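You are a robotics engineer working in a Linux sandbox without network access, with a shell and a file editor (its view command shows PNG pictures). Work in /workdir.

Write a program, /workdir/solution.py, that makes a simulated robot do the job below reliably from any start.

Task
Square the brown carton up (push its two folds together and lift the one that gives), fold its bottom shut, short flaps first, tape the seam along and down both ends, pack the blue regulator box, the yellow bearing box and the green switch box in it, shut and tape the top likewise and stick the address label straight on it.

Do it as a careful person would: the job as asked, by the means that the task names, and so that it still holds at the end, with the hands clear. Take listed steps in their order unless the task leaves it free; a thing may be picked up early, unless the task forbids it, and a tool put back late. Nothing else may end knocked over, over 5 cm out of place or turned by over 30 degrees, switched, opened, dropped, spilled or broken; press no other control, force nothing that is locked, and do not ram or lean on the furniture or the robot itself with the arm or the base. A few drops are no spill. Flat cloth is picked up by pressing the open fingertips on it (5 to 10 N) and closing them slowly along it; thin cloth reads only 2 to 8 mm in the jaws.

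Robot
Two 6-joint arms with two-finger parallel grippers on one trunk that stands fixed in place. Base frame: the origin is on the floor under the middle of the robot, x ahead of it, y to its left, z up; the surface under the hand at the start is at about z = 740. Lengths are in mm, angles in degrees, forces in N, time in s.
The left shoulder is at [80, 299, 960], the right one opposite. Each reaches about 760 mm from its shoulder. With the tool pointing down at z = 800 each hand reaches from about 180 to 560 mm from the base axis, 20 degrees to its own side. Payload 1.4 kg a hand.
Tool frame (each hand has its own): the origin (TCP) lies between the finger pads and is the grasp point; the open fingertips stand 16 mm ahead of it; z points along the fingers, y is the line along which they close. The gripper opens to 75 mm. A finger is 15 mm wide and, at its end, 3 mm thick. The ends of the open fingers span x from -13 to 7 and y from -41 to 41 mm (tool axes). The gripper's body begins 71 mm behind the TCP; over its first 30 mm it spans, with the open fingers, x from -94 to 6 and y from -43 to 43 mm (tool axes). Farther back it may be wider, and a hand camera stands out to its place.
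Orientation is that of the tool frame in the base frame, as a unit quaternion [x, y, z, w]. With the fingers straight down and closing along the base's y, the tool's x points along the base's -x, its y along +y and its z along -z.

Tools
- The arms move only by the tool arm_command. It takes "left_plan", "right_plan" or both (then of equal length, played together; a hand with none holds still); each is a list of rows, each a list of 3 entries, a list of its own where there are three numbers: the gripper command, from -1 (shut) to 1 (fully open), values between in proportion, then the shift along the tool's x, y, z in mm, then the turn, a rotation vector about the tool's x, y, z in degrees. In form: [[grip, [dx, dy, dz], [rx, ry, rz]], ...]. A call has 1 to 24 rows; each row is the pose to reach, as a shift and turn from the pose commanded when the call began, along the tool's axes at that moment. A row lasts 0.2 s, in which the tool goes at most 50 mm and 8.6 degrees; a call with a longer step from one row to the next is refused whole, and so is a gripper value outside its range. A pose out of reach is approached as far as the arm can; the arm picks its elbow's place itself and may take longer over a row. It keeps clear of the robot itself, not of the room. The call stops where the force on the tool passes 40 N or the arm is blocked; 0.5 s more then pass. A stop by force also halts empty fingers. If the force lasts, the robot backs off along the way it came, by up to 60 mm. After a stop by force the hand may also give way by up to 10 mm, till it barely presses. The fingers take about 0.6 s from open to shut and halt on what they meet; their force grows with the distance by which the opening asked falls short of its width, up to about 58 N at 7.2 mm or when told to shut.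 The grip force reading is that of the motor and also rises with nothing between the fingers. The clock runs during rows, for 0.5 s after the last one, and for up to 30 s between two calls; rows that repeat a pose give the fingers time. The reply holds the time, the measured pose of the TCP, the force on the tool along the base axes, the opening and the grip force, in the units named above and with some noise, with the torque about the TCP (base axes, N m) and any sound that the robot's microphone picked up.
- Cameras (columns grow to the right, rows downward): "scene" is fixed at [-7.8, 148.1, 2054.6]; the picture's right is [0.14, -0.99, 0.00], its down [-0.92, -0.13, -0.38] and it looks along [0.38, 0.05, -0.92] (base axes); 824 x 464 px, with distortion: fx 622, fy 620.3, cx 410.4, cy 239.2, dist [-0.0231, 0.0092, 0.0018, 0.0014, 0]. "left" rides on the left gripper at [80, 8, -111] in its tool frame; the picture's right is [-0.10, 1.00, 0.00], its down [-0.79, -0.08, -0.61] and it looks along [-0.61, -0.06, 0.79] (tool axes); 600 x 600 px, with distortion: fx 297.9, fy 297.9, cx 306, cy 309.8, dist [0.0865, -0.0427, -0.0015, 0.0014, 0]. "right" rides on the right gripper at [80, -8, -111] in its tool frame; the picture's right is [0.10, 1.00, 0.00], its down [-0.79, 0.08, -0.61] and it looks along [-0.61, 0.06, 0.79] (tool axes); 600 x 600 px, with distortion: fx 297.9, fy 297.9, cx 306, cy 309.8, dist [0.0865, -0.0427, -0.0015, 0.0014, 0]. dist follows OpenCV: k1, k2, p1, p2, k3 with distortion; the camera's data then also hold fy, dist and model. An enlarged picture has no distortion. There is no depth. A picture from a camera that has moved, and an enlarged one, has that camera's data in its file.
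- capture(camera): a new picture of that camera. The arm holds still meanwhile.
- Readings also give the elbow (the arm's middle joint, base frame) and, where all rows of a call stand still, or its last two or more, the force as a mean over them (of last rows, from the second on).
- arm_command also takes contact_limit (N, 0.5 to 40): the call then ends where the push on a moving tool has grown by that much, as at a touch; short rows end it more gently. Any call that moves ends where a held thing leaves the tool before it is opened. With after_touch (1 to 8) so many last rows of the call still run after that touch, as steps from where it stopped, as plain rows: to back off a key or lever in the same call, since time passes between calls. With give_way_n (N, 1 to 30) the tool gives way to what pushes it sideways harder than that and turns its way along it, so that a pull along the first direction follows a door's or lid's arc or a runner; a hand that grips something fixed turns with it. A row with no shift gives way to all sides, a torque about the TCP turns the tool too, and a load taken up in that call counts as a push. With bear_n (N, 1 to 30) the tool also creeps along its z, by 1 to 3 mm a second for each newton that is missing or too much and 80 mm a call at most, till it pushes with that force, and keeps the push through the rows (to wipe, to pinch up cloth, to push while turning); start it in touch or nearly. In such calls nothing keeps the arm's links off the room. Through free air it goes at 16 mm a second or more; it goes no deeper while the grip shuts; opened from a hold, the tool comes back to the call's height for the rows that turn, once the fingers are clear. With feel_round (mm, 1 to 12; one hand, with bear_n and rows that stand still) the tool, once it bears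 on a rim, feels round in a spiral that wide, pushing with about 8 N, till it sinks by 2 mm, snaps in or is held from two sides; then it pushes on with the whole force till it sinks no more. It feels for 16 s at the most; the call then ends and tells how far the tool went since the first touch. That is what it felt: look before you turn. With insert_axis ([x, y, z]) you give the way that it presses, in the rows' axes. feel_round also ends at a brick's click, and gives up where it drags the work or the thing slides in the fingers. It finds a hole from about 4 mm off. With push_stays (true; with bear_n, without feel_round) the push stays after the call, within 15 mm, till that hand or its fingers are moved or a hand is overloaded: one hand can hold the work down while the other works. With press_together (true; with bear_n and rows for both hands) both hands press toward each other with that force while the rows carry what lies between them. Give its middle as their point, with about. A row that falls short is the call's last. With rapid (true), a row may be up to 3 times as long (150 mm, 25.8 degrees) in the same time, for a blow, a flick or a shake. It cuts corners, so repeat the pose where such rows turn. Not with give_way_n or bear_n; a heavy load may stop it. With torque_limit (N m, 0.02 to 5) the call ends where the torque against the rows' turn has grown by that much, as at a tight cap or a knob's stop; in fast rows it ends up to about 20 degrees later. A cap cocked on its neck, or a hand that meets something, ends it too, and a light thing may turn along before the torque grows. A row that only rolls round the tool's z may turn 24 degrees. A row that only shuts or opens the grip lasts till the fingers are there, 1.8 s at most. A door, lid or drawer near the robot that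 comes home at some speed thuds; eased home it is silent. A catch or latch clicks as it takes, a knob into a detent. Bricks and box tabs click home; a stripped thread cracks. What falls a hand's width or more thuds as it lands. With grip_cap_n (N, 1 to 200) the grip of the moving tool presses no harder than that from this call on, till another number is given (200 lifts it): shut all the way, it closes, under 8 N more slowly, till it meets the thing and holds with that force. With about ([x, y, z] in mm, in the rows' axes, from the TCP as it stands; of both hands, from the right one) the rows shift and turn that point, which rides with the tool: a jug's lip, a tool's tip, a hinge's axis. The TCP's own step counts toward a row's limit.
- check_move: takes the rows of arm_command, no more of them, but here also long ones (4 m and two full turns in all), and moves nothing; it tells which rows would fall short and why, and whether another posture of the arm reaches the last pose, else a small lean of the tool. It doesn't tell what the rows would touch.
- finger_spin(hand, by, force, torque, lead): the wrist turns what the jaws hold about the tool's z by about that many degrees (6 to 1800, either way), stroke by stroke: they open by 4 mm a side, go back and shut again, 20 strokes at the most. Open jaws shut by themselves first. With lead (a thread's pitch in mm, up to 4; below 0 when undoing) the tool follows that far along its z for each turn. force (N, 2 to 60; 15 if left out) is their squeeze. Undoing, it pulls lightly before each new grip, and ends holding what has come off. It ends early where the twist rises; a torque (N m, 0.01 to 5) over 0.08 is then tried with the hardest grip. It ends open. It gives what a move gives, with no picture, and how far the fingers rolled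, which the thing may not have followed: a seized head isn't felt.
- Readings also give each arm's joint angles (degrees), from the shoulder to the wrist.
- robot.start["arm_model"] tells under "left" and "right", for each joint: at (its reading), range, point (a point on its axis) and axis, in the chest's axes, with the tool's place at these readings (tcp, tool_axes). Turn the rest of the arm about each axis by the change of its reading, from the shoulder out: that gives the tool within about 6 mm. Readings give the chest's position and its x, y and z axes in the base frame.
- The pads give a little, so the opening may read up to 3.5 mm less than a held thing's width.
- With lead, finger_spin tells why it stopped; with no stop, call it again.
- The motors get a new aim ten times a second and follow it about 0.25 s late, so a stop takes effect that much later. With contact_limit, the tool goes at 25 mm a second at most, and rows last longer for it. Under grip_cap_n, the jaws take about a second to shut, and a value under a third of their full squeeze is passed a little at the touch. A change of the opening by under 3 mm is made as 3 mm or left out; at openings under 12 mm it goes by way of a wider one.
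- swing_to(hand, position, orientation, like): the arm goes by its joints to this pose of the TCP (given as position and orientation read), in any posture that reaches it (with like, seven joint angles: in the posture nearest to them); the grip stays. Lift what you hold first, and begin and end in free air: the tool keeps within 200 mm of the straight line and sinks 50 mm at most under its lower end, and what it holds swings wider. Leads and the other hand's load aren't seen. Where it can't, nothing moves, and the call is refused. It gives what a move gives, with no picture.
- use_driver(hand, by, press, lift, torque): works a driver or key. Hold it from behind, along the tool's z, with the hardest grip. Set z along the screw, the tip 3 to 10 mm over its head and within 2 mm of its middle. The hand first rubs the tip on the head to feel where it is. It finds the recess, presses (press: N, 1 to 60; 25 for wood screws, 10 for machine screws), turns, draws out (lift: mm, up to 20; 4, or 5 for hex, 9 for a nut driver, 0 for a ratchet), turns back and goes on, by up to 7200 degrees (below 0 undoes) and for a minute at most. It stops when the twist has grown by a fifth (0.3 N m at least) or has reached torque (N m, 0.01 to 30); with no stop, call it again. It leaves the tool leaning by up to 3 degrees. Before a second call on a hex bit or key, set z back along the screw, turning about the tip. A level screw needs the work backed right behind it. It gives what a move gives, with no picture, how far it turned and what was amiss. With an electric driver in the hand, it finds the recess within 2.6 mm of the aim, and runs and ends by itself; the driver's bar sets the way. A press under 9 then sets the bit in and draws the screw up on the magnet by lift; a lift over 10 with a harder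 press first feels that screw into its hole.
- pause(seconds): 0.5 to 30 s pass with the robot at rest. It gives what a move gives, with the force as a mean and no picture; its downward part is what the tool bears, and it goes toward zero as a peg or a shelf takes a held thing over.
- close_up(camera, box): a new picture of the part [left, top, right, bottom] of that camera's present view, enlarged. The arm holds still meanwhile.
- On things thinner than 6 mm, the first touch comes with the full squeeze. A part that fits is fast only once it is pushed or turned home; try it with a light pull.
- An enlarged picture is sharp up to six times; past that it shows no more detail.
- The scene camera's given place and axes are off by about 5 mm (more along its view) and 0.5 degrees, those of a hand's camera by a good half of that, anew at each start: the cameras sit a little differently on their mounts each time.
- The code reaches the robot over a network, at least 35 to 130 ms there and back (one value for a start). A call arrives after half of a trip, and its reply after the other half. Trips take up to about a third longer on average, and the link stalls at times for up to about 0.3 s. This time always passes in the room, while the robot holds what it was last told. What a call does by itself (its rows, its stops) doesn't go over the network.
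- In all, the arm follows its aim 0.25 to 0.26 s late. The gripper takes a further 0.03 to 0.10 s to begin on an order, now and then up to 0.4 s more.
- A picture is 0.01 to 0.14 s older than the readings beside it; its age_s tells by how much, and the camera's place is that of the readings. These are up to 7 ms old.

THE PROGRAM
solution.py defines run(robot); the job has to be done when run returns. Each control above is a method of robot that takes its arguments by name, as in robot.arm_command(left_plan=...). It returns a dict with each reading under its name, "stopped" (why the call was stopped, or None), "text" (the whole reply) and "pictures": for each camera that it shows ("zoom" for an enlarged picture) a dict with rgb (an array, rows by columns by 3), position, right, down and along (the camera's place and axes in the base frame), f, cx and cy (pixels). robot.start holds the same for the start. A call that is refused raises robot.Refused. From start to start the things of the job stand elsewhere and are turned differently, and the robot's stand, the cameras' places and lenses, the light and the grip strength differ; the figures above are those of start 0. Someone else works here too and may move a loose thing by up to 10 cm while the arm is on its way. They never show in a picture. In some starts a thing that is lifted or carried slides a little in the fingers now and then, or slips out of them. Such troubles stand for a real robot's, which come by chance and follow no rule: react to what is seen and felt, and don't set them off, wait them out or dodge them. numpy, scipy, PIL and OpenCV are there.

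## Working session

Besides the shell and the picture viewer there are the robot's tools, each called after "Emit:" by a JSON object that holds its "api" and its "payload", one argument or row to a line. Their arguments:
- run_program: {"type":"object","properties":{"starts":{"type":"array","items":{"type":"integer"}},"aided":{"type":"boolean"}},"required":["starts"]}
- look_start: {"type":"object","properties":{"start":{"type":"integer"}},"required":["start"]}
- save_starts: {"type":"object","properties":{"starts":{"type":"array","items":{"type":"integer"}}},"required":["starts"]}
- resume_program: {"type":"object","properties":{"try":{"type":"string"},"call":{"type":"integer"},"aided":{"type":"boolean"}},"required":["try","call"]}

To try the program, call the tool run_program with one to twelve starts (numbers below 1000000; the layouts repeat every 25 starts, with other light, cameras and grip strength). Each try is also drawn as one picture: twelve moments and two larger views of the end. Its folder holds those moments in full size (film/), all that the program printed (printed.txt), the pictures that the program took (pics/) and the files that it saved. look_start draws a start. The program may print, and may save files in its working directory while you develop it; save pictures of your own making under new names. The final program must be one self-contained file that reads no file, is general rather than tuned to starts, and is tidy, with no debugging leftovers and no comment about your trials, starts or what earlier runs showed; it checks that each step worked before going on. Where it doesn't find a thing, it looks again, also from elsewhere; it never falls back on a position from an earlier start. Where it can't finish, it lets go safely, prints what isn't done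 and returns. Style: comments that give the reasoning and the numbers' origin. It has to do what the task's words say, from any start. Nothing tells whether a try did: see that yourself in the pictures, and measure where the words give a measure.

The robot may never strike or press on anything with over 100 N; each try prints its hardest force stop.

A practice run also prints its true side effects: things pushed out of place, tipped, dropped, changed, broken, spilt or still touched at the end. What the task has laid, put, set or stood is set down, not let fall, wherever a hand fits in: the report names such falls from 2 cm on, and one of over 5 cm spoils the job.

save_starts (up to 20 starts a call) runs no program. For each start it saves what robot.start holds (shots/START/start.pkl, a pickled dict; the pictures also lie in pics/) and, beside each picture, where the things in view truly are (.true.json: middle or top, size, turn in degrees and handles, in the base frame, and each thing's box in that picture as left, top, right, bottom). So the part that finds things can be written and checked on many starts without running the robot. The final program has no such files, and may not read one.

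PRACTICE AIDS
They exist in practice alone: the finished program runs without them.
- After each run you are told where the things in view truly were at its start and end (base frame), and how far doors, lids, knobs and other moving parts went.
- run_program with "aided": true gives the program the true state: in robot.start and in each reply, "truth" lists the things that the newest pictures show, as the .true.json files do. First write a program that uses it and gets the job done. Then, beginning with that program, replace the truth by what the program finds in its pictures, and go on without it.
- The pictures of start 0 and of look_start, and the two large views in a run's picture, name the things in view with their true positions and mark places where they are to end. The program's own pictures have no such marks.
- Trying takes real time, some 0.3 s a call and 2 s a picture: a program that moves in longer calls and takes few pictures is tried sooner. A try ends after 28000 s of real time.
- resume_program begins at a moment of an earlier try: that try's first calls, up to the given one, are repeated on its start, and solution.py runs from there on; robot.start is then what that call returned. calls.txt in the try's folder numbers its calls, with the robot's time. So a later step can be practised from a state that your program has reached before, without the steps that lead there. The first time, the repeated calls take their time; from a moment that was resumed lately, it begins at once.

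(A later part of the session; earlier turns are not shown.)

```bash
cd /workdir && cat src/c_vision.py src/d_things.py
```

```text
# ---------------------------------------------------------------------------- pictures

class Calibration:
    """How far the cameras' given places and the joints' readings are off.

    Each camera has a shift and a turn, and each arm six joint offsets. The spreads are those of
    the robot's description: 5 mm and 0.5 degrees for the scene camera, a good half of that for
    a hand's, and a few degrees at the tool.
    """

    SLOTS = {"scene": np.arange(6), "left": np.arange(6, 18), "right": np.arange(18, 30)}
    SPREAD = np.array([6] * 3 + [0.5] * 3 + ([4] * 3 + [0.3] * 3 + [1.5] * 3 + [2] * 3) * 2)

    def __init__(self):
        self.values = np.zeros(30)
        self.certainty = np.diag(1 / self.SPREAD ** 2)  # the inverse of the covariance
        self.grey = {}  # the table's colour in each camera

    def offsets(self, side):
        return self.values[self.SLOTS[side][6:]]

    def correction(self, side, q, offsets=None):
        """The motion that takes the tool from where it is read to where it is."""
        offsets = self.offsets(side) if offsets is None else offsets
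        return tool_at(side, q + offsets) @ inverse(tool_at(side, q))


# Colours by a = ln(R / B) and b = ln(G / sqrt(R B)), both less the table's, and by brightness as
# a share of the table's. a and b hardly change with light or shade. Measured (a, b): board
# (0.55, 0.06), tape (1.05, 0.12), wooden furniture (0.5, -0.04), red (0.95, -0.38),
# yellow (1.1, 0.37), green (-0.12, 0.4), blue (-0.85, 0). Each ramp lies between neighbours.
COLOURS = {
    "board": lambda a, b, light: ramp(a, 0.14, 0.42) * ramp(abs(b - 0.11 * a), 0.085, 0.05),
    "tape": lambda a, b, light: ramp(a, 0.7, 0.9) * ramp(abs(b - 0.11 * a), 0.14, 0.09),
    "red": lambda a, b, light: ramp(-b, 0.12, 0.26) * ramp(a, 0.2, 0.4),
    "yellow": lambda a, b, light: ramp(b - 0.11 * a, 0.05, 0.14) * ramp(a, 0.25, 0.55),
    "green": lambda a, b, light: ramp(b, 0.1, 0.28) * ramp(a, 0.3, 0.1),
    "blue": lambda a, b, light: ramp(-a, 0.2, 0.55),
    "pale": lambda a, b, light: ramp(light, 0.5, 0.95) * ramp(abs(a), 0.42, 0.14),
}


def sample(image, pixels):
    """Values between pixels; nan outside the picture."""
    grid = np.nan_to_num(pixels, nan=-9).astype(np.float32).reshape(-1, pixels.shape[-2], 2)
    values = cv2.remap(image, grid, None, cv2.INTER_LINEAR, borderValue=(np.nan,) * 3)
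    return values.reshape(pixels.shape[:-1] + image.shape[2:])


class View:
    """One picture, with its camera's data and with the robot's own parts marked as hidden."""

    def __init__(self, camera, picture, arms):
        self.camera, self.calibration = camera, arms.calibration
        self.rgb = picture["rgb"]
        self.given = pose(picture["position"],
                          np.column_stack([picture[k] for k in ("right", "down", "along")]))
        self.focal = np.array([picture["f"], picture.get("fy", picture["f"])])
        self.centre = np.array([picture["cx"], picture["cy"]])
        self.lens = picture.get("dist", np.zeros(5))
        self.maps = {}
        if camera in SIDES:
            self.joints, self.tool = arms.read_joints(camera), arms.read(camera)
        balls = both(lambda side: arms.balls(side, arms.true_joints(side)))
        self.own = np.zeros((0, 4))
        if camera in SIDES:
            fingers = moved_balls(arms.where(camera), hand_balls(arms.opening(camera)))
            self.own, balls[camera] = fingers, arm_balls(camera, arms.true_joints(camera))
        self.behind_arms = self.covered_by(np.vstack(list(balls.values())))
        self.behind_fingers = self.covered_by(self.own)

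    def place(self, values=None):
        """The camera's true pose, by the calibration or by other values for it."""
        values = self.calibration.values if values is None else values
        mine = values[Calibration.SLOTS[self.camera]]
        if self.camera == "scene":
            return pose(self.given[:3, 3] + mine[:3], rot_by(mine[3:]) @ self.given[:3, :3])
        return (self.calibration.correction(self.camera, self.joints, mine[6:])
                @ self.given @ pose(mine[:3], rot_by(mine[3:6])))

    def project(self, points, place=None):
        local = at(inverse(self.place() if place is None else place), points)
        x, y = np.moveaxis(local[..., :2] / np.maximum(local[..., 2:], 1), -1, 0)
        k1, k2, p1, p2, k3 = self.lens
        # Past the picture's corners (r2 = 2.2) the lens polynomial folds back.
        r2 = np.where(x * x + y * y < 2.2, x * x + y * y, np.nan)
        k = 1 + r2 * (k1 + r2 * (k2 + r2 * k3))
        bent = [x * k + 2 * p1 * x * y + p2 * (r2 + 2 * x * x),
                y * k + 2 * p2 * x * y + p1 * (r2 + 2 * y * y)]
        return np.stack(bent, -1) * self.focal + self.centre

    def covered_by(self, balls):
        """A coarse mask of the pixels whose rays meet any of the balls, grown by 5 mm."""
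        rows, columns = self.rgb.shape[:2]
        v, u = np.mgrid[3:rows:6, 3:columns:6]
        flat = (np.stack([u, v], -1) - self.centre) / self.focal
        centres = at(inverse(self.place()), balls[:, :3])
        along = unit(np.dstack([flat, np.ones(u.shape)])) @ centres.T
        hit = (along > 0) & ((centres ** 2).sum(1) - along ** 2 < (balls[:, 3] + 5) ** 2)
        return hit.any(-1).astype(np.uint8)

    def full_size(self, mask):
        return cv2.resize(mask, self.rgb.shape[1::-1], interpolation=cv2.INTER_NEAREST) > 0

    def table_colour(self):
        """The median of the brighter, greyer pixels on the table ahead of the robot."""
        x, y = np.mgrid[330:680:10, -300:500:10]
        image = self.rgb.astype(np.float32)
        image[self.full_size(self.behind_arms | self.behind_fingers)] = np.nan
        seen = sample(image, self.project(np.dstack([x, y, np.full(x.shape, TABLE)])))
        seen = seen[np.isfinite(seen).all(-1)] + 4
        if len(seen) < 100:
            raise Setback(f"the {self.camera} camera does not see the table")
        seen = seen[seen.mean(1) > 0.6 * np.percentile(seen.mean(1), 75)]
        warmth = np.log(seen[:, 0] / seen[:, 2])
        return np.median(seen[abs(warmth - np.percentile(warmth, 20)) < 0.12], axis=0)

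    def map(self, colour):
        """Per pixel: how much it is of this colour (nan where hidden), and its brightness."""
        if colour not in self.maps:
            if self.camera not in self.calibration.grey:
                self.calibration.grey[self.camera] = self.table_colour()
            grey = self.calibration.grey[self.camera].astype(np.float32)
            even = (cv2.GaussianBlur(self.rgb.astype(np.float32), (0, 0), 0.7) + 4) / grey
            r, g, b = cv2.split(np.log(even))
            light = even.mean(-1)
            # The green share is the noisier of the two.
            share = COLOURS[colour](r - b, cv2.GaussianBlur(g - (r + b) / 2, (0, 0), 1), light)
            # The balls are too coarse for the camera's own fingers; those are dark and grey.
            dull = cv2.GaussianBlur((light < 0.55) * (np.hypot(r - b, r - g) < 0.33) * 1.0,
                                    (0, 0), 1.5) > 0.4
            share[self.full_size(self.behind_arms) | dull & self.full_size(self.behind_fingers)] = np.nan
            self.maps = {colour: np.dstack([share, light]).astype(np.float32)}
        return self.maps[colour]


def fingertips(views):
    """The pixels of one hand's two open fingertips, each with the point that it shows.

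    They tie the camera to the fingers. The brightest of several pictures has only them dark.
    """
    view = views[0]
    light = cv2.GaussianBlur(np.max([v.rgb.mean(-1) for v in views], axis=0), (0, 0), 0.6)
    found = []
    for tip in ((5, 39.5, 16), (5, -39.5, 16)):
        u, v = view.project(at(view.tool, tip), view.given).astype(int)
        window = light[v - 25:v + 35, u - 30:u + 30]
        bright, dark = np.median(window[:10]), np.percentile(window, 10)
        parts = cv2.connectedComponents((window < (bright + dark) / 2).astype(np.uint8))[1]
        if bright > 1.8 * dark and parts[-1].any():
            rows, columns = np.nonzero(parts == np.bincount(parts[-1])[1:].argmax() + 1)
            top = rows.min()
            if top > 3:
                found.append((tip, (u - 30 + columns[rows <= top + 2].mean(), v - 25.5 + top)))
    return found


# ---------------------------------------------------------------------------- fitting outlines
# A model gives its flat faces, as an array (faces, 4 corners, 3), for a vector of values whose
# first three are x, y and yaw.

def edge_points(faces, spacing):
    """Points along the faces' edges, as the numbers of two corners and the share between them."""
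    first = np.arange(faces.size // 3)
    second = first // 4 * 4 + (first + 1) % 4
    corners = faces.reshape(-1, 3)
    counts = np.maximum(norm(corners[first] - corners[second]) // spacing, 1).astype(int)
    share = np.concatenate([(np.arange(n) + 0.5) / n for n in counts])
    return np.repeat(first, counts), np.repeat(second, counts), share[:, None]


def outline(faces, a, b, share, eye, focal):
    """Which edge points lie on the outline as seen from `eye`, and the way out from each."""
    corners = faces.reshape(-1, 3)
    rays = corners[a] * (1 - share) + corners[b] * share - eye
    across = unit(np.cross(rays, corners[b] - corners[a])) * norm(rays)[:, None] / focal
    sides = np.cross(faces - eye, np.roll(faces, -1, axis=1) - eye)
    sides *= np.sign(np.einsum("fk,fk->f", sides[:, 0], faces[:, 2] - eye))[:, None, None]

    def covered(pixels):
        return (np.einsum("nk,fek->nfe", rays + pixels * across, sides) > 0).all(2).any(1)

    # Slivers and slits a few pixels wide are lost in the blur.
    near, far = [np.array([covered(-px), covered(px)]) for px in (2, 6)]
    on = (near[0] != near[1]) & (near == far).all(0)
    return on, across * np.where(near[0], 1, -1)[:, None]


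def find_edges(image, pixels, normals, reach):
    """How far out along each normal the colour ends; nan where it does not, and which were hidden."""
    steps = np.arange(-reach - 5, reach + 6)
    lines = sample(image, pixels[:, None] + steps[:, None] * normals[:, None])
    share, light = lines[..., 0], lines[..., 1]
    n = 2 * reach + 1
    fall = sum(share[:, 5 - k:5 - k + n] - share[:, 5 + k:5 + k + n] for k in (2, 3, 4)) / 3
    fall = np.nan_to_num(fall, nan=-1)
    best = (fall - 0.3 * np.abs(steps[5:-5]) / max(reach, 8)).argmax(1)
    row, window = np.arange(len(best))[:, None], best[:, None] + np.arange(1, 10)
    share, light = share[row, window], light[row, window]
    # Against a dark ground the colour bleeds outward, so brightness has a say in the last pixel.
    inside = np.minimum(share / np.maximum(share[:, :3].max(1), 0.3)[:, None], 1)
    inside *= ramp(light / light[:, :3].min(1)[:, None], 0.3, 0.8)
    first = inside[:, :4].argmax(1)
    offset = steps[best + 1] - 0.5 + first + (inside * (np.arange(9) >= first[:, None])).sum(1)
    hidden = np.isnan(lines[:, reach:reach + 11, 0]).any(1)
    return np.where(fall[row[:, 0], best] > 0.5, offset, np.nan), hidden


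def absorb(slopes, misses, weights, normals):
    """One view's normal equations. The whole view may be off by 1.5 pixels, which is allowed for."""
    A = np.c_[slopes, normals]
    H, g = A.T @ (A * weights[:, None]), A.T @ (misses * weights)
    K = H[:-2, -2:] @ np.linalg.inv(H[-2:, -2:] + np.eye(2) / 1.5 ** 2)
    return H[:-2, :-2] - K @ H[-2:, :-2], g[:-2] - K @ g[-2:]


def fit(model, guess, views, reaches=(25, 15, 8, 4, 3), calibrate=False):
    """Move the model till its outline lies on the colour's edges, sought ever less far (mm).

    Returns the share of the outline in sight that agrees, and the values. With `calibrate`, the
    calibration is fitted along with the model, and kept if the outline agrees.
    """
    calibration = views[0].calibration
    n = len(guess)
    start = np.r_[guess, calibration.values]
    prior = np.zeros((n + 30, n + 30))
    prior[:n, :n], prior[n:, n:] = np.diag(1.0 / np.square(model.spread)), calibration.certainty
    tips = []
    for side in SIDES if calibrate else ():
        own = [view for view in views if view.camera == side]
        tips += [(own[0], *tip) for tip in fingertips(own)] if own else []
    free = n + 30 if calibrate else n
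    state = start.copy()
    nudges = np.eye(n + 30) * 0.05
    for reach in np.repeat(reaches, 2):
        faces = model.faces(state[:n])
        a, b, share = edge_points(faces, model.spacing)
        corners = np.array([faces] + [model.faces((state + d)[:n]) for d in nudges[:n]])
        corners = corners.reshape(n + 1, -1, 3)
        points = corners[:, a] * (1 - share) + corners[:, b] * share
        H, g = prior.copy(), prior @ (start - state)
        agreeing = in_sight = 0
        for view in views:
            place = view.place(state[n:])
            on, outward = outline(faces, a, b, share, place[:3, 3], view.focal[0])
            on &= np.isfinite(view.project(points[0] + outward, place) + view.project(points[0], place))[:, 0]
            if not on.any():
                continue
            pixels = view.project(points[:, on], place)
            along = view.project(points[0, on] + unit(corners[0, b] - corners[0, a])[on], place)
            normals = unit(np.nan_to_num(along - pixels[0])[:, ::-1] * (1, -1))
            step = view.project(points[0, on] + outward[on], place) - pixels[0]
            normals *= np.sign((normals * step).sum(1))[:, None]
            per_mm = view.focal[0] / norm(points[0, on] - place[:3, 3])
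            far = int(np.clip(reach * np.median(per_mm), 4, 60))
            misses, hidden = find_edges(view.map(model.colour), pixels[0], normals, far)
            agreeing += (np.abs(misses[~hidden]) < 1.5 + 2.5 * per_mm[~hidden]).sum()
            in_sight += (~hidden).sum()
            slopes = np.zeros((len(misses), n + 30))
            slopes[:, :n] = ((pixels[1:] - pixels[0]) * normals).sum(-1).T / 0.05
            for i in n + Calibration.SLOTS[view.camera] if calibrate else ():
                moved = view.project(points[0, on], view.place((state + nudges[i])[n:]))
                slopes[:, i] = ((moved - pixels[0]) * normals).sum(-1) / 0.05
            good = np.isfinite(misses + slopes.sum(1))
            weights = 1 / (3 ** 2 * (1 + (misses[good] / (0.4 * far)) ** 2))
            view_H, view_g = absorb(slopes[good], misses[good], weights, normals[good])
            H, g = H + view_H, g + view_g
        for view, tip, pixel in tips:
            def seen(values):
                mount = values[Calibration.SLOTS[view.camera]]
                return view.project(at(view.tool, tip), view.given @ pose(mount[:3], rot_by(mount[3:6])))
            slopes = np.array([seen((state + d)[n:]) - seen(state[n:]) for d in nudges]) / 0.05
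            H, g = H + slopes @ slopes.T, g + slopes @ (pixel - seen(state[n:]))
        state[:free] += np.linalg.solve(H[:free, :free], g[:free])
    # The few points added count against a fit that rests on very little.
    support = agreeing / (in_sight + 8)
    if calibrate and support >= model.enough:
        calibration.values = state[n:]
        calibration.certainty = H[n:, n:] - H[n:, :n] @ np.linalg.solve(H[:n, :n], H[:n, n:])
    return support, state[:n]


def search(model, views, radius, turn):
    """The three best places for the model within a radius and a turn, by the colour it covers."""
    guess, step = model.values, model.spacing
    points, weights = model.probes(np.r_[0, 0, 0, guess[3:]])
    n, rim = int(radius // step), int(norm(points[:, :2]).max() // step) + 1
    grid = np.dstack(np.mgrid[-n - rim:n + rim + 1, -n - rim:n + rim + 1]) * step + guess[:2]
    heights = np.round(points[:, 2] / step) * step
    layers = {}
    for height in set(heights):
        plane = np.dstack([grid, np.full(grid.shape[:2], height)])
        layers[height] = np.nansum([sample(view.map(model.colour), view.project(plane))[..., 0]
                                    for view in views], axis=0)
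    yaws = guess[2] + np.arange(-turn, turn + 1, 10)
    scores = np.zeros((len(yaws), 2 * n + 1, 2 * n + 1))
    for score, yaw in zip(scores, yaws):
        cells = np.round(at(spot(0, 0, yaw), points)[:, :2] / step).astype(int) + rim
        for (i, j), height, weight in zip(cells, heights, weights):
            score += weight * layers[height][i:i + 2 * n + 1, j:j + 2 * n + 1]
    for _ in range(3):
        k, i, j = np.unravel_index(scores.argmax(), scores.shape)
        yield np.r_[grid[i + rim, j + rim], yaws[k], guess[3:]]
        scores[max(k - 2, 0):k + 3, max(i - 2, 0):i + 3, max(j - 2, 0):j + 3] = -np.inf


def locate(models, views, radius, turn):
    """The support, values and model of the best fit: where a model is expected, else round there."""
    def best(results):
        return max(results, key=lambda result: result[0])

    support, values, model = best((*fit(model, model.values, views), model) for model in models)
    searches = [(model, search(model, views, radius, turn)) for model in models]
    for _ in range(3):
        if support < model.plenty:
            results = [(*fit(model, next(places), views), model) for model, places in searches]
            support, values, model = best([(support, values, model)] + results)
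    return support, values, model


# ---------------------------------------------------------------------------- the things

def rectangle(x0, x1, y0, y1, z0, z1=None):
    """A face that is level along x and goes from height z0 at y0 to z1 at y1."""
    z1 = z0 if z1 is None else z1
    return [(x0, y0, z0), (x1, y0, z0), (x1, y1, z1), (x0, y1, z1)]


def cuboid(centre, size):
    square = np.array(rectangle(-1, 1, -1, 1, 1))
    sides = [np.roll(square * (1, 1, s), k, axis=1) for k in range(3) for s in (1, -1)]
    return np.array(sides) * size / 2 + centre


def face_points(faces, shares=(0.15, 0.5, 0.85)):
    weights = [((1 - u) * (1 - v), u * (1 - v), u * v, (1 - u) * v) for u in shares for v in shares]
    return (np.array(weights) @ faces).reshape(-1, 3)


AHEAD = (480, 0, 0)  # the middle of the arms' reach, round which a thing is first sought


class Thing:
    """A rigid thing on a level surface. `values` holds its x, y and yaw as last seen."""

    spacing = 8  # mm between the points on its outline
    spread = (40, 40, 20)  # how far its values may be from a guess
    enough, plenty = 0.5, 0.7  # shares of the outline that have to agree, and that end a search

    def __init__(self, name, colour, local, height, values):
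        self.name, self.colour, self.local, self.height = name, colour, np.array(local), height
        self.values = np.array(values, float)

    @property
    def frame(self):
        return spot(*self.values[:3], self.height)

    def faces(self, values):
        return at(spot(*values[:3], self.height), self.local)

    def probes(self, values):
        """Points with weights: above 0 where the colour should show, below where it should not."""
        points = face_points(self.faces(values))
        return points, np.ones(len(points))

    def block(self):
        """A box round the thing, as its pose and half sizes."""
        corners = at(inverse(self.frame), self.faces(self.values)).reshape(-1, 3)
        low, high = corners.min(0), corners.max(0)
        return self.frame @ pose((low + high) / 2), (high - low) / 2


class Box(Thing):
    spacing = 6
    enough, plenty = 0.4, 0.6  # the stickers leave little colour at the ends

    def __init__(self, name, size):
        self.size, self.width = np.array(size), size[1]
        self.balls = np.array([(0, 0, 0, norm(self.size) / 2)])
        super().__init__(name, name.split()[0], cuboid(0, self.size), TABLE + size[2] / 2, AHEAD)

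    def probes(self, values):
        points = face_points(self.faces(values), (0.08, 0.92))
        return points, np.ones(len(points))


class Gun(Thing):
    """The tape gun on its side: x to its nose, z up. Its red hub and handle are what is sought."""

    ROLLER = np.array([141.5, -50.5, 0])  # the pressing roller's middle; its radius is 12
    WEIGHT, MASS_CENTRE = 4.7, (20, 0, 0)
    width = 20  # of the handle
    balls = np.array([(-135, -17, 0, 22), (-95, -17, 0, 22), (-55, -17, 0, 22), (39, 9.5, 0, 60),
                      (105, -25, 0, 30), (138, -45, 0, 30)])

    def __init__(self):
        rim = [(39 + 36 * cosd(a), 9.5 + 36 * sind(a), 24) for a in np.arange(0, 390, 15)]
        hub = [[(39, 9.5, 24), *rim[i:i + 3]] for i in range(0, 24, 2)]
        handle = cuboid((-87, -17, 0), np.array([131, 20, 34]))
        super().__init__("tape gun", "red", [*hub, *handle], TABLE + 29, AHEAD)

    def probes(self, values):
        # Without the places beside the handle and round the hub, any big red thing would do.
        red = face_points(self.local, (0.3, 0.7))
        beside = [(x, y, 0) for x in range(-150, -20, 12) for y in (-42, 8)]
        beside += [(39 + 50 * cosd(a), 9.5 + 50 * sind(a), 24) for a in range(0, 360, 12)]
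        weights = np.r_[np.ones(len(red)), -np.ones(len(beside))]
        return at(spot(*values[:3], self.height), np.vstack([red, beside])), weights

    def block(self):
        return self.frame, np.array([154, 63, 29])


class Label(Thing):
    """The label, x along it. On its dark feeder, the end toward -x stands out by 30 mm."""

    LENGTH, FEEDER = 114, 75  # the feeder's height
    width, balls = 0, np.array([(0, 0, -15, 45), (40, 0, -30, 40)])  # it droops from the jaws
    enough, plenty = 0.4, 0.55  # the free end does not stand out from the table

    def __init__(self, values=AHEAD, height=TABLE + FEEDER):
        super().__init__("label", "pale", [rectangle(-57, 57, -38, 38, 0)], height, values)

    def probes(self, values):
        ring = [(x, y, 0) for x in range(-20, 71, 18) for y in (-48, 48)]
        ring += [(70, y, 0) for y in range(-36, 37, 18)]
        inside = face_points(self.local, (0.04, 0.35, 0.65, 0.96))
        signs = np.r_[np.ones(len(inside)), -np.ones(len(ring))]
        return at(spot(*values[:3], self.height), np.vstack([inside, ring])), signs

    def block(self):
        return self.frame @ pose((14, 0, -37)), np.array([72, 60, 38])


# The carton, measured in the pictures: its creases run round 240 x 170, the board is 3 thick, the
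# long walls are 102 high and the end walls 94, and all flaps are 85 long.
LONG, WIDE, FLAP = 240, 170, 85
HALF_LENGTH, HALF_WIDTH, HALF_HEIGHT = 123.5, 88, 52.5  # outside, when shut
FLAPS = ("near", "far", "left", "right")


class FlatCarton(Thing):
    """The flat carton. Its frame lies under the middle of the lower long wall, x along the tube.

    That wall ends at the left fold (y = 120); the right fold is at y = -290.
    """

    spacing = 12
    enough, plenty = 0.6, 0.8

    def __init__(self, values=AHEAD):
        faces = [rectangle(-51, 51, -290, -50, 13), rectangle(-47, 47, -50, 120, 13, 7.5)]
        for s in (1, -1):
            faces += [rectangle(51 * s, 136 * s, -287, -53, 13),
                      rectangle(47 * s, 132 * s, -47, 117, 13, 7.5),
                      rectangle(51 * s, 136 * s, -47, 117, 3)]
        super().__init__("carton", "board", faces, TABLE, values)


class Carton(Thing):
    """The opened carton. Values: x, y, yaw, the angle of its corners and those of four flaps.

    Standing, its frame lies on the upper flaps as they will be when shut, y along the seam, and
    the flaps are the upper ones. Lying, it is that of the flat carton, and they are those toward
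    the robot. Flap angles count from upright (0) to shut (90).
    """

    spacing = 12
    enough, plenty = 0.55, 0.75

    def __init__(self, values, lying=False, other_end=0, taped=False):
        self.name, self.colour, self.values = "carton", "board", np.array(values, float)
        self.lying, self.other_end, self.taped = lying, other_end, taped
        self.height = TABLE if lying else TABLE + HALF_HEIGHT + (HALF_HEIGHT if other_end else 136)
        # Tape makes it rigid; without it the corners are soft.
        corners = 1 if taped or other_end else 30 if lying else 8
        self.spread = (40, 40, 20, corners) + ((1, 1, 1, 1) if taped else (20, 20, 6, 6))

    def but(self, place=None, **flaps):
        """The same carton at another x, y and yaw, or with other flap angles."""
        angles = [flaps.get(flap, self.angle(flap)) for flap in FLAPS]
        values = [*(self.values[:3] if place is None else place), self.values[3], *angles]
        return Carton(values, self.lying, self.other_end, self.taped)

    def angle(self, flap):
        return self.values[4 + FLAPS.index(flap)]

    @staticmethod
    def walls(corner):
        """Each wall's middle, the way in from it, and its half width and half height."""
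        across = np.array([sind(corner), -cosd(corner), 0])
        inward = np.cross(across, Z)
        return {"near": (-across * WIDE / 2, X, LONG / 2, 51), "far": (across * WIDE / 2, -X, LONG / 2, 51),
                "left": (Y * LONG / 2, inward, WIDE / 2, 47),
                "right": (-Y * LONG / 2, -inward, WIDE / 2, 47)}

    def tube(self, values):
        """The pose of the tube's middle; z points to the working end."""
        if self.lying:
            middle = (0, -WIDE / 2 * cosd(values[3]), 3 + WIDE / 2 * sind(values[3]))
            return spot(*values[:3]) @ pose(middle, rot(Y, -90))
        return spot(*values[:3], self.height - HALF_HEIGHT)

    def faces(self, values):
        faces = []
        for (middle, inward, half, high), angle in zip(self.walls(values[3]).values(), values[4:]):
            side = np.cross(inward, Z)
            outer, edge = middle - 2.5 * inward, (half + 2) * side
            faces.append([outer + u * edge + v * high * Z for u, v in ((-1, -1), (1, -1), (1, 1), (-1, 1))])
            for up, a in ((Z, angle), (-Z, self.other_end)):
                crease, edge = middle - 1.5 * inward + high * up, (half - 2) * side
                flap = FLAP * (sind(a) * inward + cosd(a) * up)
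                faces.append([crease - edge, crease + edge, crease + edge + flap, crease - edge + flap])
        return at(self.tube(values), faces)

    def crease(self, flap):
        """The middle of an upper flap's crease, and the level way in from it."""
        middle, inward, _, high = self.walls(self.values[3])[flap]
        tube = self.tube(self.values)
        return at(tube, middle - 1.5 * inward + high * Z), tube[:3, :3] @ inward
```

```bash
cd /workdir && cat src/e_job.py src/g_run.py dev/overlay.py dev/build.sh dev/core.py
```

```text
# ---------------------------------------------------------------------------- looking, and starting over

class Unfinished(Exception):
    """A step has failed too often for the job to go on."""


class Job:
    """What is known about the things, with the means to look at them and to repeat a step."""

    def __init__(self, robot):
        self.arms = Arms(robot, Calibration())
        self.scene = View("scene", robot.start["pictures"]["scene"], self.arms)
        self.carton, self.gun, self.label = FlatCarton(), Gun(), Label()
        self.gun_home = None
        self.boxes = [Box("blue regulator box", (75, 55, 40)), Box("yellow bearing box", (52, 52, 30)),
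                      Box("green switch box", (70, 40, 34))]
        self.held = both(lambda side: None)  # a thing, and the tool's pose in that thing's frame
        self.expected = []  # what the carton may have become since the last look
        self.seen, self.seen_after = [], None  # the last pictures; the move before the last look

    def do(self, step, *arguments, tries=4):
        """Call a step till it returns True. It does so only when it sees its aim reached."""
        for _ in range(tries + 1):
            try:
                if step(self, *arguments):
                    return
            except Setback as setback:
                print(f"{step.__name__}: {setback}")
                self.recover()
        raise Unfinished(step.__name__)

    def picture(self, camera):
        return View(camera, self.arms.call("capture", camera=camera)["pictures"][camera], self.arms)

    def views(self, thing, radius=100):
        """Pictures from each camera that faces the thing's surroundings; the far one enlarges."""
        T, half = thing.block()
        pixels = self.scene.project(at(T, cuboid(0, 2 * (half + (radius, radius, 0))).reshape(-1, 3)))
        size = self.scene.rgb.shape[1::-1]
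        box = np.clip([np.fmin.reduce(pixels), np.fmax.reduce(pixels)], 0, size)
        views = []
        if (box[1] - box[0]).min() > 40:
            reply = self.arms.call("close_up", camera="scene", box=box.astype(int).ravel().tolist())
            views.append(View("scene", reply["pictures"]["zoom"], self.arms))
        for side in SIDES:
            ray = at(inverse(self.arms.where(side)), T[:3, 3]) - HAND_CAMERA
            if unit(ray) @ SIGHT > cosd(40) and norm(ray) < 750 and not self.held[side]:
                views.append(self.picture(side))
        self.seen = views
        return views

    def sight(self, *things, radius=130, turn=40):
        """Which of these is seen with the hands where they are, now with its values; or None."""
        views = self.views(things[0], radius)
        if not views:
            return None
        support, values, thing = locate(things, views, radius, turn)
        if support < thing.enough:
            return None
        thing.values = values
        self.arms.blocks[thing.name] = thing.block()
        return thing

    def find(self, *things, radius=130, turn=40):
        """Like `sight`, but if need be a free hand goes to look from three more sides."""
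        centre = things[0].block()[0][:3, 3]
        free = [side for side in SIDES if not self.held[side]]
        side = max(free, key=lambda side: SIGN[side] * centre[1])
        thing = self.sight(*things, radius=radius, turn=turn)
        for swing in (0, 40, -40):
            if thing is None:
                self.arms.travel(**{side: viewpoint(side, centre, swing)})
                thing = self.sight(*things, radius=radius + 60, turn=turn)
        if thing is None:
            raise Setback(f"the {things[0].name} is not to be seen")
        return thing

    def expect(self, *cartons):
        """Say what an action will make of the carton. The next look tells whether it did."""
        self.expected = list(cartons)
        self.arms.blocks["expected"] = cartons[0].block()

    def look(self):
        """The carton, as seen with the hands out of the way."""
        self.arms.rest()
        if self.seen_after != self.arms.moves:
            self.carton = self.find(*self.expected, self.carton)
            self.expected, self.seen_after = [], self.arms.moves
            self.arms.blocks.pop("expected", None)
        return self.carton

    def confirm(self, thing):
        """A glance just before the touch, since a thing may be moved while the arm is on its way."""
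        before = thing.values
        if self.sight(thing) and norm(thing.values[:2] - before[:2]) > 15:
            raise Setback(f"the {thing.name} has been moved")
        thing.values = before

    def take(self, side, thing, grasp):
        self.held[side] = thing, grasp
        self.arms.carried[side] = moved_balls(inverse(grasp), thing.balls)
        self.arms.blocks.pop(thing.name, None)

    def let_go(self, side, opening):
        """Open the jaws; what they held is taken to lie where the hand has brought it."""
        thing, grasp = self.held[side]
        T = self.arms.where(side) @ inverse(grasp)
        thing.values = np.array([*T[:2, 3], yaw_of(T)])
        self.held[side], self.arms.carried[side] = None, np.zeros((0, 4))
        self.arms.blocks[thing.name] = thing.block()
        self.arms.fingers(side, opening)

    def back_off(self, side):
        """Take one hand out of whatever it touches, along its fingers and then upward."""
        arms = self.arms
        if self.held[side] and arms.opening(side) < self.held[side][0].width / 2:
            print(f"the {self.held[side][0].name} has slipped out of the fingers")
            self.let_go(side, 45)
        if not self.held[side] and 1 < arms.opening(side) < 20:
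            arms.fingers(side, 25)
        T = arms.where(side)
        if max(gap(T, REST[side])) > 30:
            T = T if self.held[side] else T @ pose((0, 0, -30))
            arms.move(speed=80, **{side: [T, leaned(side, raised(T, 70))]})

    def recover(self):
        """Get the hands clear and empty after a setback, as far as that can be done."""
        for action, side in itertools.product((Job.back_off, put_away), SIDES):
            for _ in range(2):
                try:
                    action(self, side)
                    break
                except Setback as setback:
                    print(f"while getting the {side} hand free: {setback}")


# ---------------------------------------------------------------------------- the job

FOLDING_PLACE = (440, -30, 10)  # any nearer, the hand on the near flap would meet the trunk


def plan(job):
    """The parts of the job in their order, each with its steps and their arguments."""
    blue, yellow, green = job.boxes
    shut = [(place, *FOLDING_PLACE), (fold_long_flap, "near"), (fold_long_flap, "far")]
    return {
        "square the carton up": [(find_carton,), (calibrate,), (find_tools,), (move_gun, GUN_PARK),
                                 (drag_flat,), (calibrate,), (open_up,), (square_up,)],
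        "fold its bottom shut": [(stand_up,), (fold_short_flaps,), *shut],
        "tape its bottom": [(tape,)],
        # The short flaps have to swing in between the boxes' ends, so all stand in the middle,
        # the yellow one on the blue. The bottom's two layers are 6 mm thick.
        "pack the boxes": [(place, 440, -10, 0), (tumble,), (pack, blue, -32, 7),
                           (pack, yellow, -35, 46), (pack, green, 35, 5)],
        "fold its top shut": [(fold_short_flaps,), *shut],
        "tape its top": [(tape,)],
        "stick the label on": [(place, *LABELLING_PLACE), (peel_label,), (stick_label,)],
        "put the tape gun back": [(return_gun,)],
    }


def return_gun(job):
    return job.gun_home is None or move_gun(job, job.gun_home)


def run(robot):
    job = Job(robot)
    parts = plan(job)
    try:
        for part in list(parts):
            for step in parts[part]:
                job.do(*step)
            del parts[part]
        job.arms.rest()
    except (Unfinished, Setback) as reason:
        print(f"Stopped at {reason}. Not done: {', '.join(parts) or 'nothing'}.")
        job.recover()


# ======================================================================= DEV OVERLAY
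import pickle, glob, os, re, time, traceback, builtins
np.set_printoptions(precision=1, suppress=True, linewidth=200)
class D: n=0; log=None; T={}; cur=set(); index=0; job=None; marks={}; depth=0; t=0; stop=None; start=None
def P(*a): builtins.print(*a, file=D.log)
def print(*a):
    builtins.print(*a)
    if D.log: P('  ##', *a)
def freeze(o):
    if type(o).__name__ in ('Job','Arms','Calibration','View','Box','Gun','Label','FlatCarton','Carton'):
        if id(o) in freeze.seen: return ('ref', id(o))
        freeze.seen.add(id(o))
        d={k:v for k,v in o.__dict__.items() if k not in ('robot','maps')}
        if 'rgb' in d: d['rgb']=cv2.imencode('.png',d['rgb'],[cv2.IMWRITE_PNG_COMPRESSION,1])[1].tobytes()
        if 'reading' in d: d['reading']={k:v for k,v in d['reading'].items() if k!='pictures'}
        return ('obj', id(o), type(o).__name__, {k:freeze(v) for k,v in d.items()})
    if isinstance(o,dict): return ('dict',{k:freeze(v) for k,v in o.items()})
    if isinstance(o,(list,tuple)): return (type(o).__name__,[freeze(v) for v in o])
    return ('raw',o)
def thaw(f,seen):
    if f[0]=='ref': return seen[f[1]]
    if f[0]=='obj':
        o=seen[f[1]]=object.__new__(globals()[f[2]]); o.__dict__.update({k:thaw(v,seen) for k,v in f[3].items()})
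        if f[2]=='View': o.maps={}; o.rgb=cv2.imdecode(np.frombuffer(o.rgb,np.uint8),1)
        return o
    if f[0]=='dict': return {k:thaw(v,seen) for k,v in f[1].items()}
    if f[0] in('list','tuple'): return getattr(builtins,f[0])(thaw(v,seen) for v in f[1])
    return f[1]
def dump(o,fn): freeze.seen=set(); pickle.dump(freeze(o),open(fn,'wb'))
def load(fn): return thaw(pickle.load(open(fn,'rb')),{})
def draw(view,model,values,col=(0,0,255),im=None):
    im=view.rgb[...,::-1].copy() if im is None else im
    f=model.faces(values); a,b,sh=edge_points(f,5); on,_=outline(f,a,b,sh,view.place()[:3,3],view.focal[0]); c=f.reshape(-1,3)
    if on.any():
      for p in view.project((c[a]*(1-sh)+c[b]*sh)[on]):
        if np.isfinite(p).all(): cv2.circle(im,tuple(np.round(p*4).astype(int)),5,col,-1,cv2.LINE_AA,2)
    return im
def strip(ims,h=400): return np.hstack([cv2.resize(i,(int(i.shape[1]*h/i.shape[0]),h),interpolation=cv2.INTER_AREA) for i in ims])
def carton_truth():
    c={k.replace('brown carton ',''):v for k,v in D.T.items() if k in D.cur and 'carton' in k}; out=''
    if 'brown carton' in c and 'back wall' in c:
        a,b=np.array(c['brown carton']['centre']),np.array(c['back wall']['centre']); out+=f"mid{(a+b)/2} "
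    elif 'left wall' in c and 'right wall' in c:
        a,b=np.array(c['left wall']['centre']),np.array(c['right wall']['centre']); out+=f"mid{(a+b)/2} "
    if 'brown carton' in c: t=c['brown carton']; out+=f"front{t['centre']} tilt{t['tilt']} yaw{t['yaw']:.0f} "
    if 'inside' in c: t=c['inside']; out+=f"in{t['top']} {(t['yaw']+180)%180-90:.0f} "
    return out+' '.join(f"{''.join(w[0] for w in k.split())}={t['now']:.0f}" for k,t in sorted(c.items(),key=lambda kt:kt[0].split()[::-1]) if 'now' in t and (abs(t['now'])>1.5))
def truth_of(name):
    if name=='carton': return carton_truth()
    k={'label':'address label','tape gun':'red tape gun'}.get(name,name); t=D.T.get(k)
    return f"{t['centre']} yaw{t['yaw']:.0f} tilt{t['tilt']}{'' if k in D.cur else ' (old)'}" if t else ''
_call=Arms.call
def call(self,name,**kw):
    try: r=_call(self,name,**kw)
    except Setback: D.n+=1; raise
    D.n+=1; D.t=r.get('t',D.t)
    if name in('arm_command','swing_to'): D.cur=set()
    for t in r.get('truth') or []: D.T[t['name']]=t; name in('capture','close_up') and D.cur.add(t['name'])
    extra=[l for l in r['text'].split('\n') if l.strip() and not re.match(r'(left|right)_|t:|chest|stops so far|(left|right) joints allow',l)]
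    if extra and name in('arm_command','swing_to'): P('     !!',D.n,' / '.join(extra)[:300])
    return r
Arms.call=call
_play=Arms.play
def play(self,rows,**kw):
    import sys
    f=sys._getframe(1)
    while f.f_code.co_name in('move','travel','settle','fingers','rest','lift'): f=f.f_back
    try: _play(self,rows,**kw)
    finally:
        P(f'    {D.n} {f.f_code.co_name}:{f.f_lineno}',' | '.join(f"{k[0]} tip{at(self.where(k),FINGERTIP).round()} e{(self.read(k)[:3,3]-rows[k][-1][:3,3]).round()} r{turn_of(self.read(k)[:3,:3]@rows[k][-1][:3,:3].T).round()} F{np.round(self.reading[k+'_ft_force'])} o{self.opening(k)}" for k in rows).replace('. ',' ').replace('.]',']'))
        if D.job and isinstance((D.job.held['right'] or [0])[0],Gun) and f.f_code.co_name=='run_gun': P('         roller',f.f_locals['roller']())
Arms.play=play
_command=Arms.command
def command(self,side,T):
    m=margin(side,T)
    if m<-1: P('     margin',side,round(m),T[:3,3],joints_for(side,T))
    return _command(self,side,T)
Arms.command=command
_locate=locate
def locate(models,views,radius,turn):
    t=time.process_time()
    dump(dict(models=list(models),views=views,radius=radius,turn=turn,truth={k:D.T[k] for k in D.cur}),f'v{D.n:04d}.pkl')
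    s,v,m=_locate(models,views,radius,turn)
    P(f'  see {D.n} {type(m).__name__}{"(lying)" if getattr(m,"lying",0) else ""}#{list(models).index(m)} {"".join(w.camera[0] for w in views)} s={s:.2f} {v} ({time.process_time()-t:.1f}s) TRUE {truth_of(m.name)}')
    cv2.imwrite(f'v{D.n:04d}.jpg',strip([draw(w,m,v) for w in views]))
    return s,v,m
_fit=fit
def fit(model,guess,views,*a,**k):
    if k.get('calibrate'): dump(dict(model=model,views=views),f'cal{D.n:04d}.pkl')
    s,v=_fit(model,guess,views,*a,**k)
    if k.get('calibrate'):
        c=views[0].calibration.values; P(f'  calibrated s={s:.2f} {v}',c[:6],c[6:18],c[18:])
    return s,v
_tape_seen=tape_seen
def tape_seen(job):
    r=_tape_seen(job); P('  tape',r); return r
_colour_on=colour_on
def colour_on(*a):
    r=_colour_on(*a); P('    colour',a[1],round(float(r),2)); return r
def mark(job,name):
    job.arms.call('pause',seconds=.5); r=job.arms.reading
    dump(dict(job=job,index=D.index,n=D.n,T=D.T),f'mark{D.n:04d}.pkl')
    D.marks[D.n]=(r['t'],np.r_[r['left_position'],r['right_position']]); pickle.dump(D.marks,open('marks.pkl','wb'))
    P(f'STEP {D.n} t={r["t"]:.0f} [{D.index}] {name}')
class Stop(Exception): pass
def do(self,step,*arguments,tries=4):
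    for k in range(tries+1):
        if D.last!=(self.arms.moves,D.index) : mark(self,f"{step.__name__} {[a for a in arguments if isinstance(a,(int,float,str))] or ''} #{k}"); D.last=(self.arms.moves,D.index)
        try:
            if step(self,*arguments): return
        except Setback as setback:
            print(f"{step.__name__}: {setback}")
            if OPT.get('strict'): raise Stop
            self.recover()
    raise Unfinished(step.__name__)
Job.do=do; D.last=None
OPT={}
def run(robot):
    D.log=open('log.txt','w',buffering=1); D.start=int(re.search(r'start(\d+)',os.getcwd()).group(1)) if re.search(r'start(\d+)',os.getcwd()) else -1
    if robot.start['t']==0: job=Job(robot); first=0
    else:
        r=robot.start; key=np.r_[r['left_position'],r['right_position']]
        c=[(f,n) for f in sorted(glob.glob('/workdir/runs/*/marks.pkl')) for n,(t,p) in pickle.load(open(f,'rb')).items() if abs(t-r['t'])<.3 and norm(p-key)<2]
        f,n=c[-1]; st=load(f.replace('marks.pkl',f'mark{n:04d}.pkl')); job=st['job']; job.arms.robot=robot; job.arms.reading=r; first=st['index']; D.n=st['n']; D.T=st['T']; P('resumed',f,n)
        first=OPT.get('first',first)
    D.job=job; steps=[s for part in plan(job).values() for s in part]
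    try:
        for D.index in range(first,len(steps)):
            if D.index>=OPT.get('until',99): mark(job,'END'); return
            job.do(*steps[D.index])
        job.arms.rest(); P('ALL DONE',D.t); job.views(job.carton)
    except Stop: P('STOPPED'); job.views(job.carton); cv2.imwrite('stop.jpg',strip([w.rgb[...,::-1] for w in job.seen]))
    except (Unfinished,Setback) as e: print('UNFINISHED',e); job.recover()
    except Exception: P(traceback.format_exc()); raise
#!/bin/bash
# build.sh            -> final solution.py ; build.sh 'dict(until=5)' [extra.py] -> dev build
cd /workdir; cat src/[a-g]_*.py > solution.py
if [ -n "$1" ]; then cat dev/overlay.py >> solution.py; echo "OPT.update($1)" >> solution.py; [ -n "$2" ] && cat $2 >> solution.py; fi
python3 -m py_compile solution.py && python3 -m pyflakes solution.py 2>/dev/null | grep -v "imported but unused\|redefinition" | head
import glob
for f in sorted(glob.glob('/workdir/src/[a-g]_*.py')): exec(compile(open(f).read(),f,'exec'),globals())
exec(open('/workdir/dev/overlay.py').read().split('def carton_truth')[0],globals())
del print
class Fake:
    class Refused(Exception): pass
    def __init__(s,r): s.start=r
def shade(view,colour,im):
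    m=view.map(colour)[...,0]; im[np.isnan(m)]=im[np.isnan(m)]*.6+np.array([70,0,0]); return im
def sheet(ims,cols,w,fn='/workdir/tmp/m.png'):
    T=[cv2.resize(i,(w,int(i.shape[0]*w/i.shape[1])),interpolation=cv2.INTER_AREA) for i in ims]; R=[]
    for j in range(0,len(T),cols):
        row=T[j:j+cols]; h=max(len(t) for t in row); row=np.hstack([np.pad(t,((0,h-len(t)),(0,0),(0,0))) for t in row]); R.append(np.pad(row,((0,0),(0,cols*w-row.shape[1]),(0,0))))
    cv2.imwrite(fn,np.vstack(R))
```

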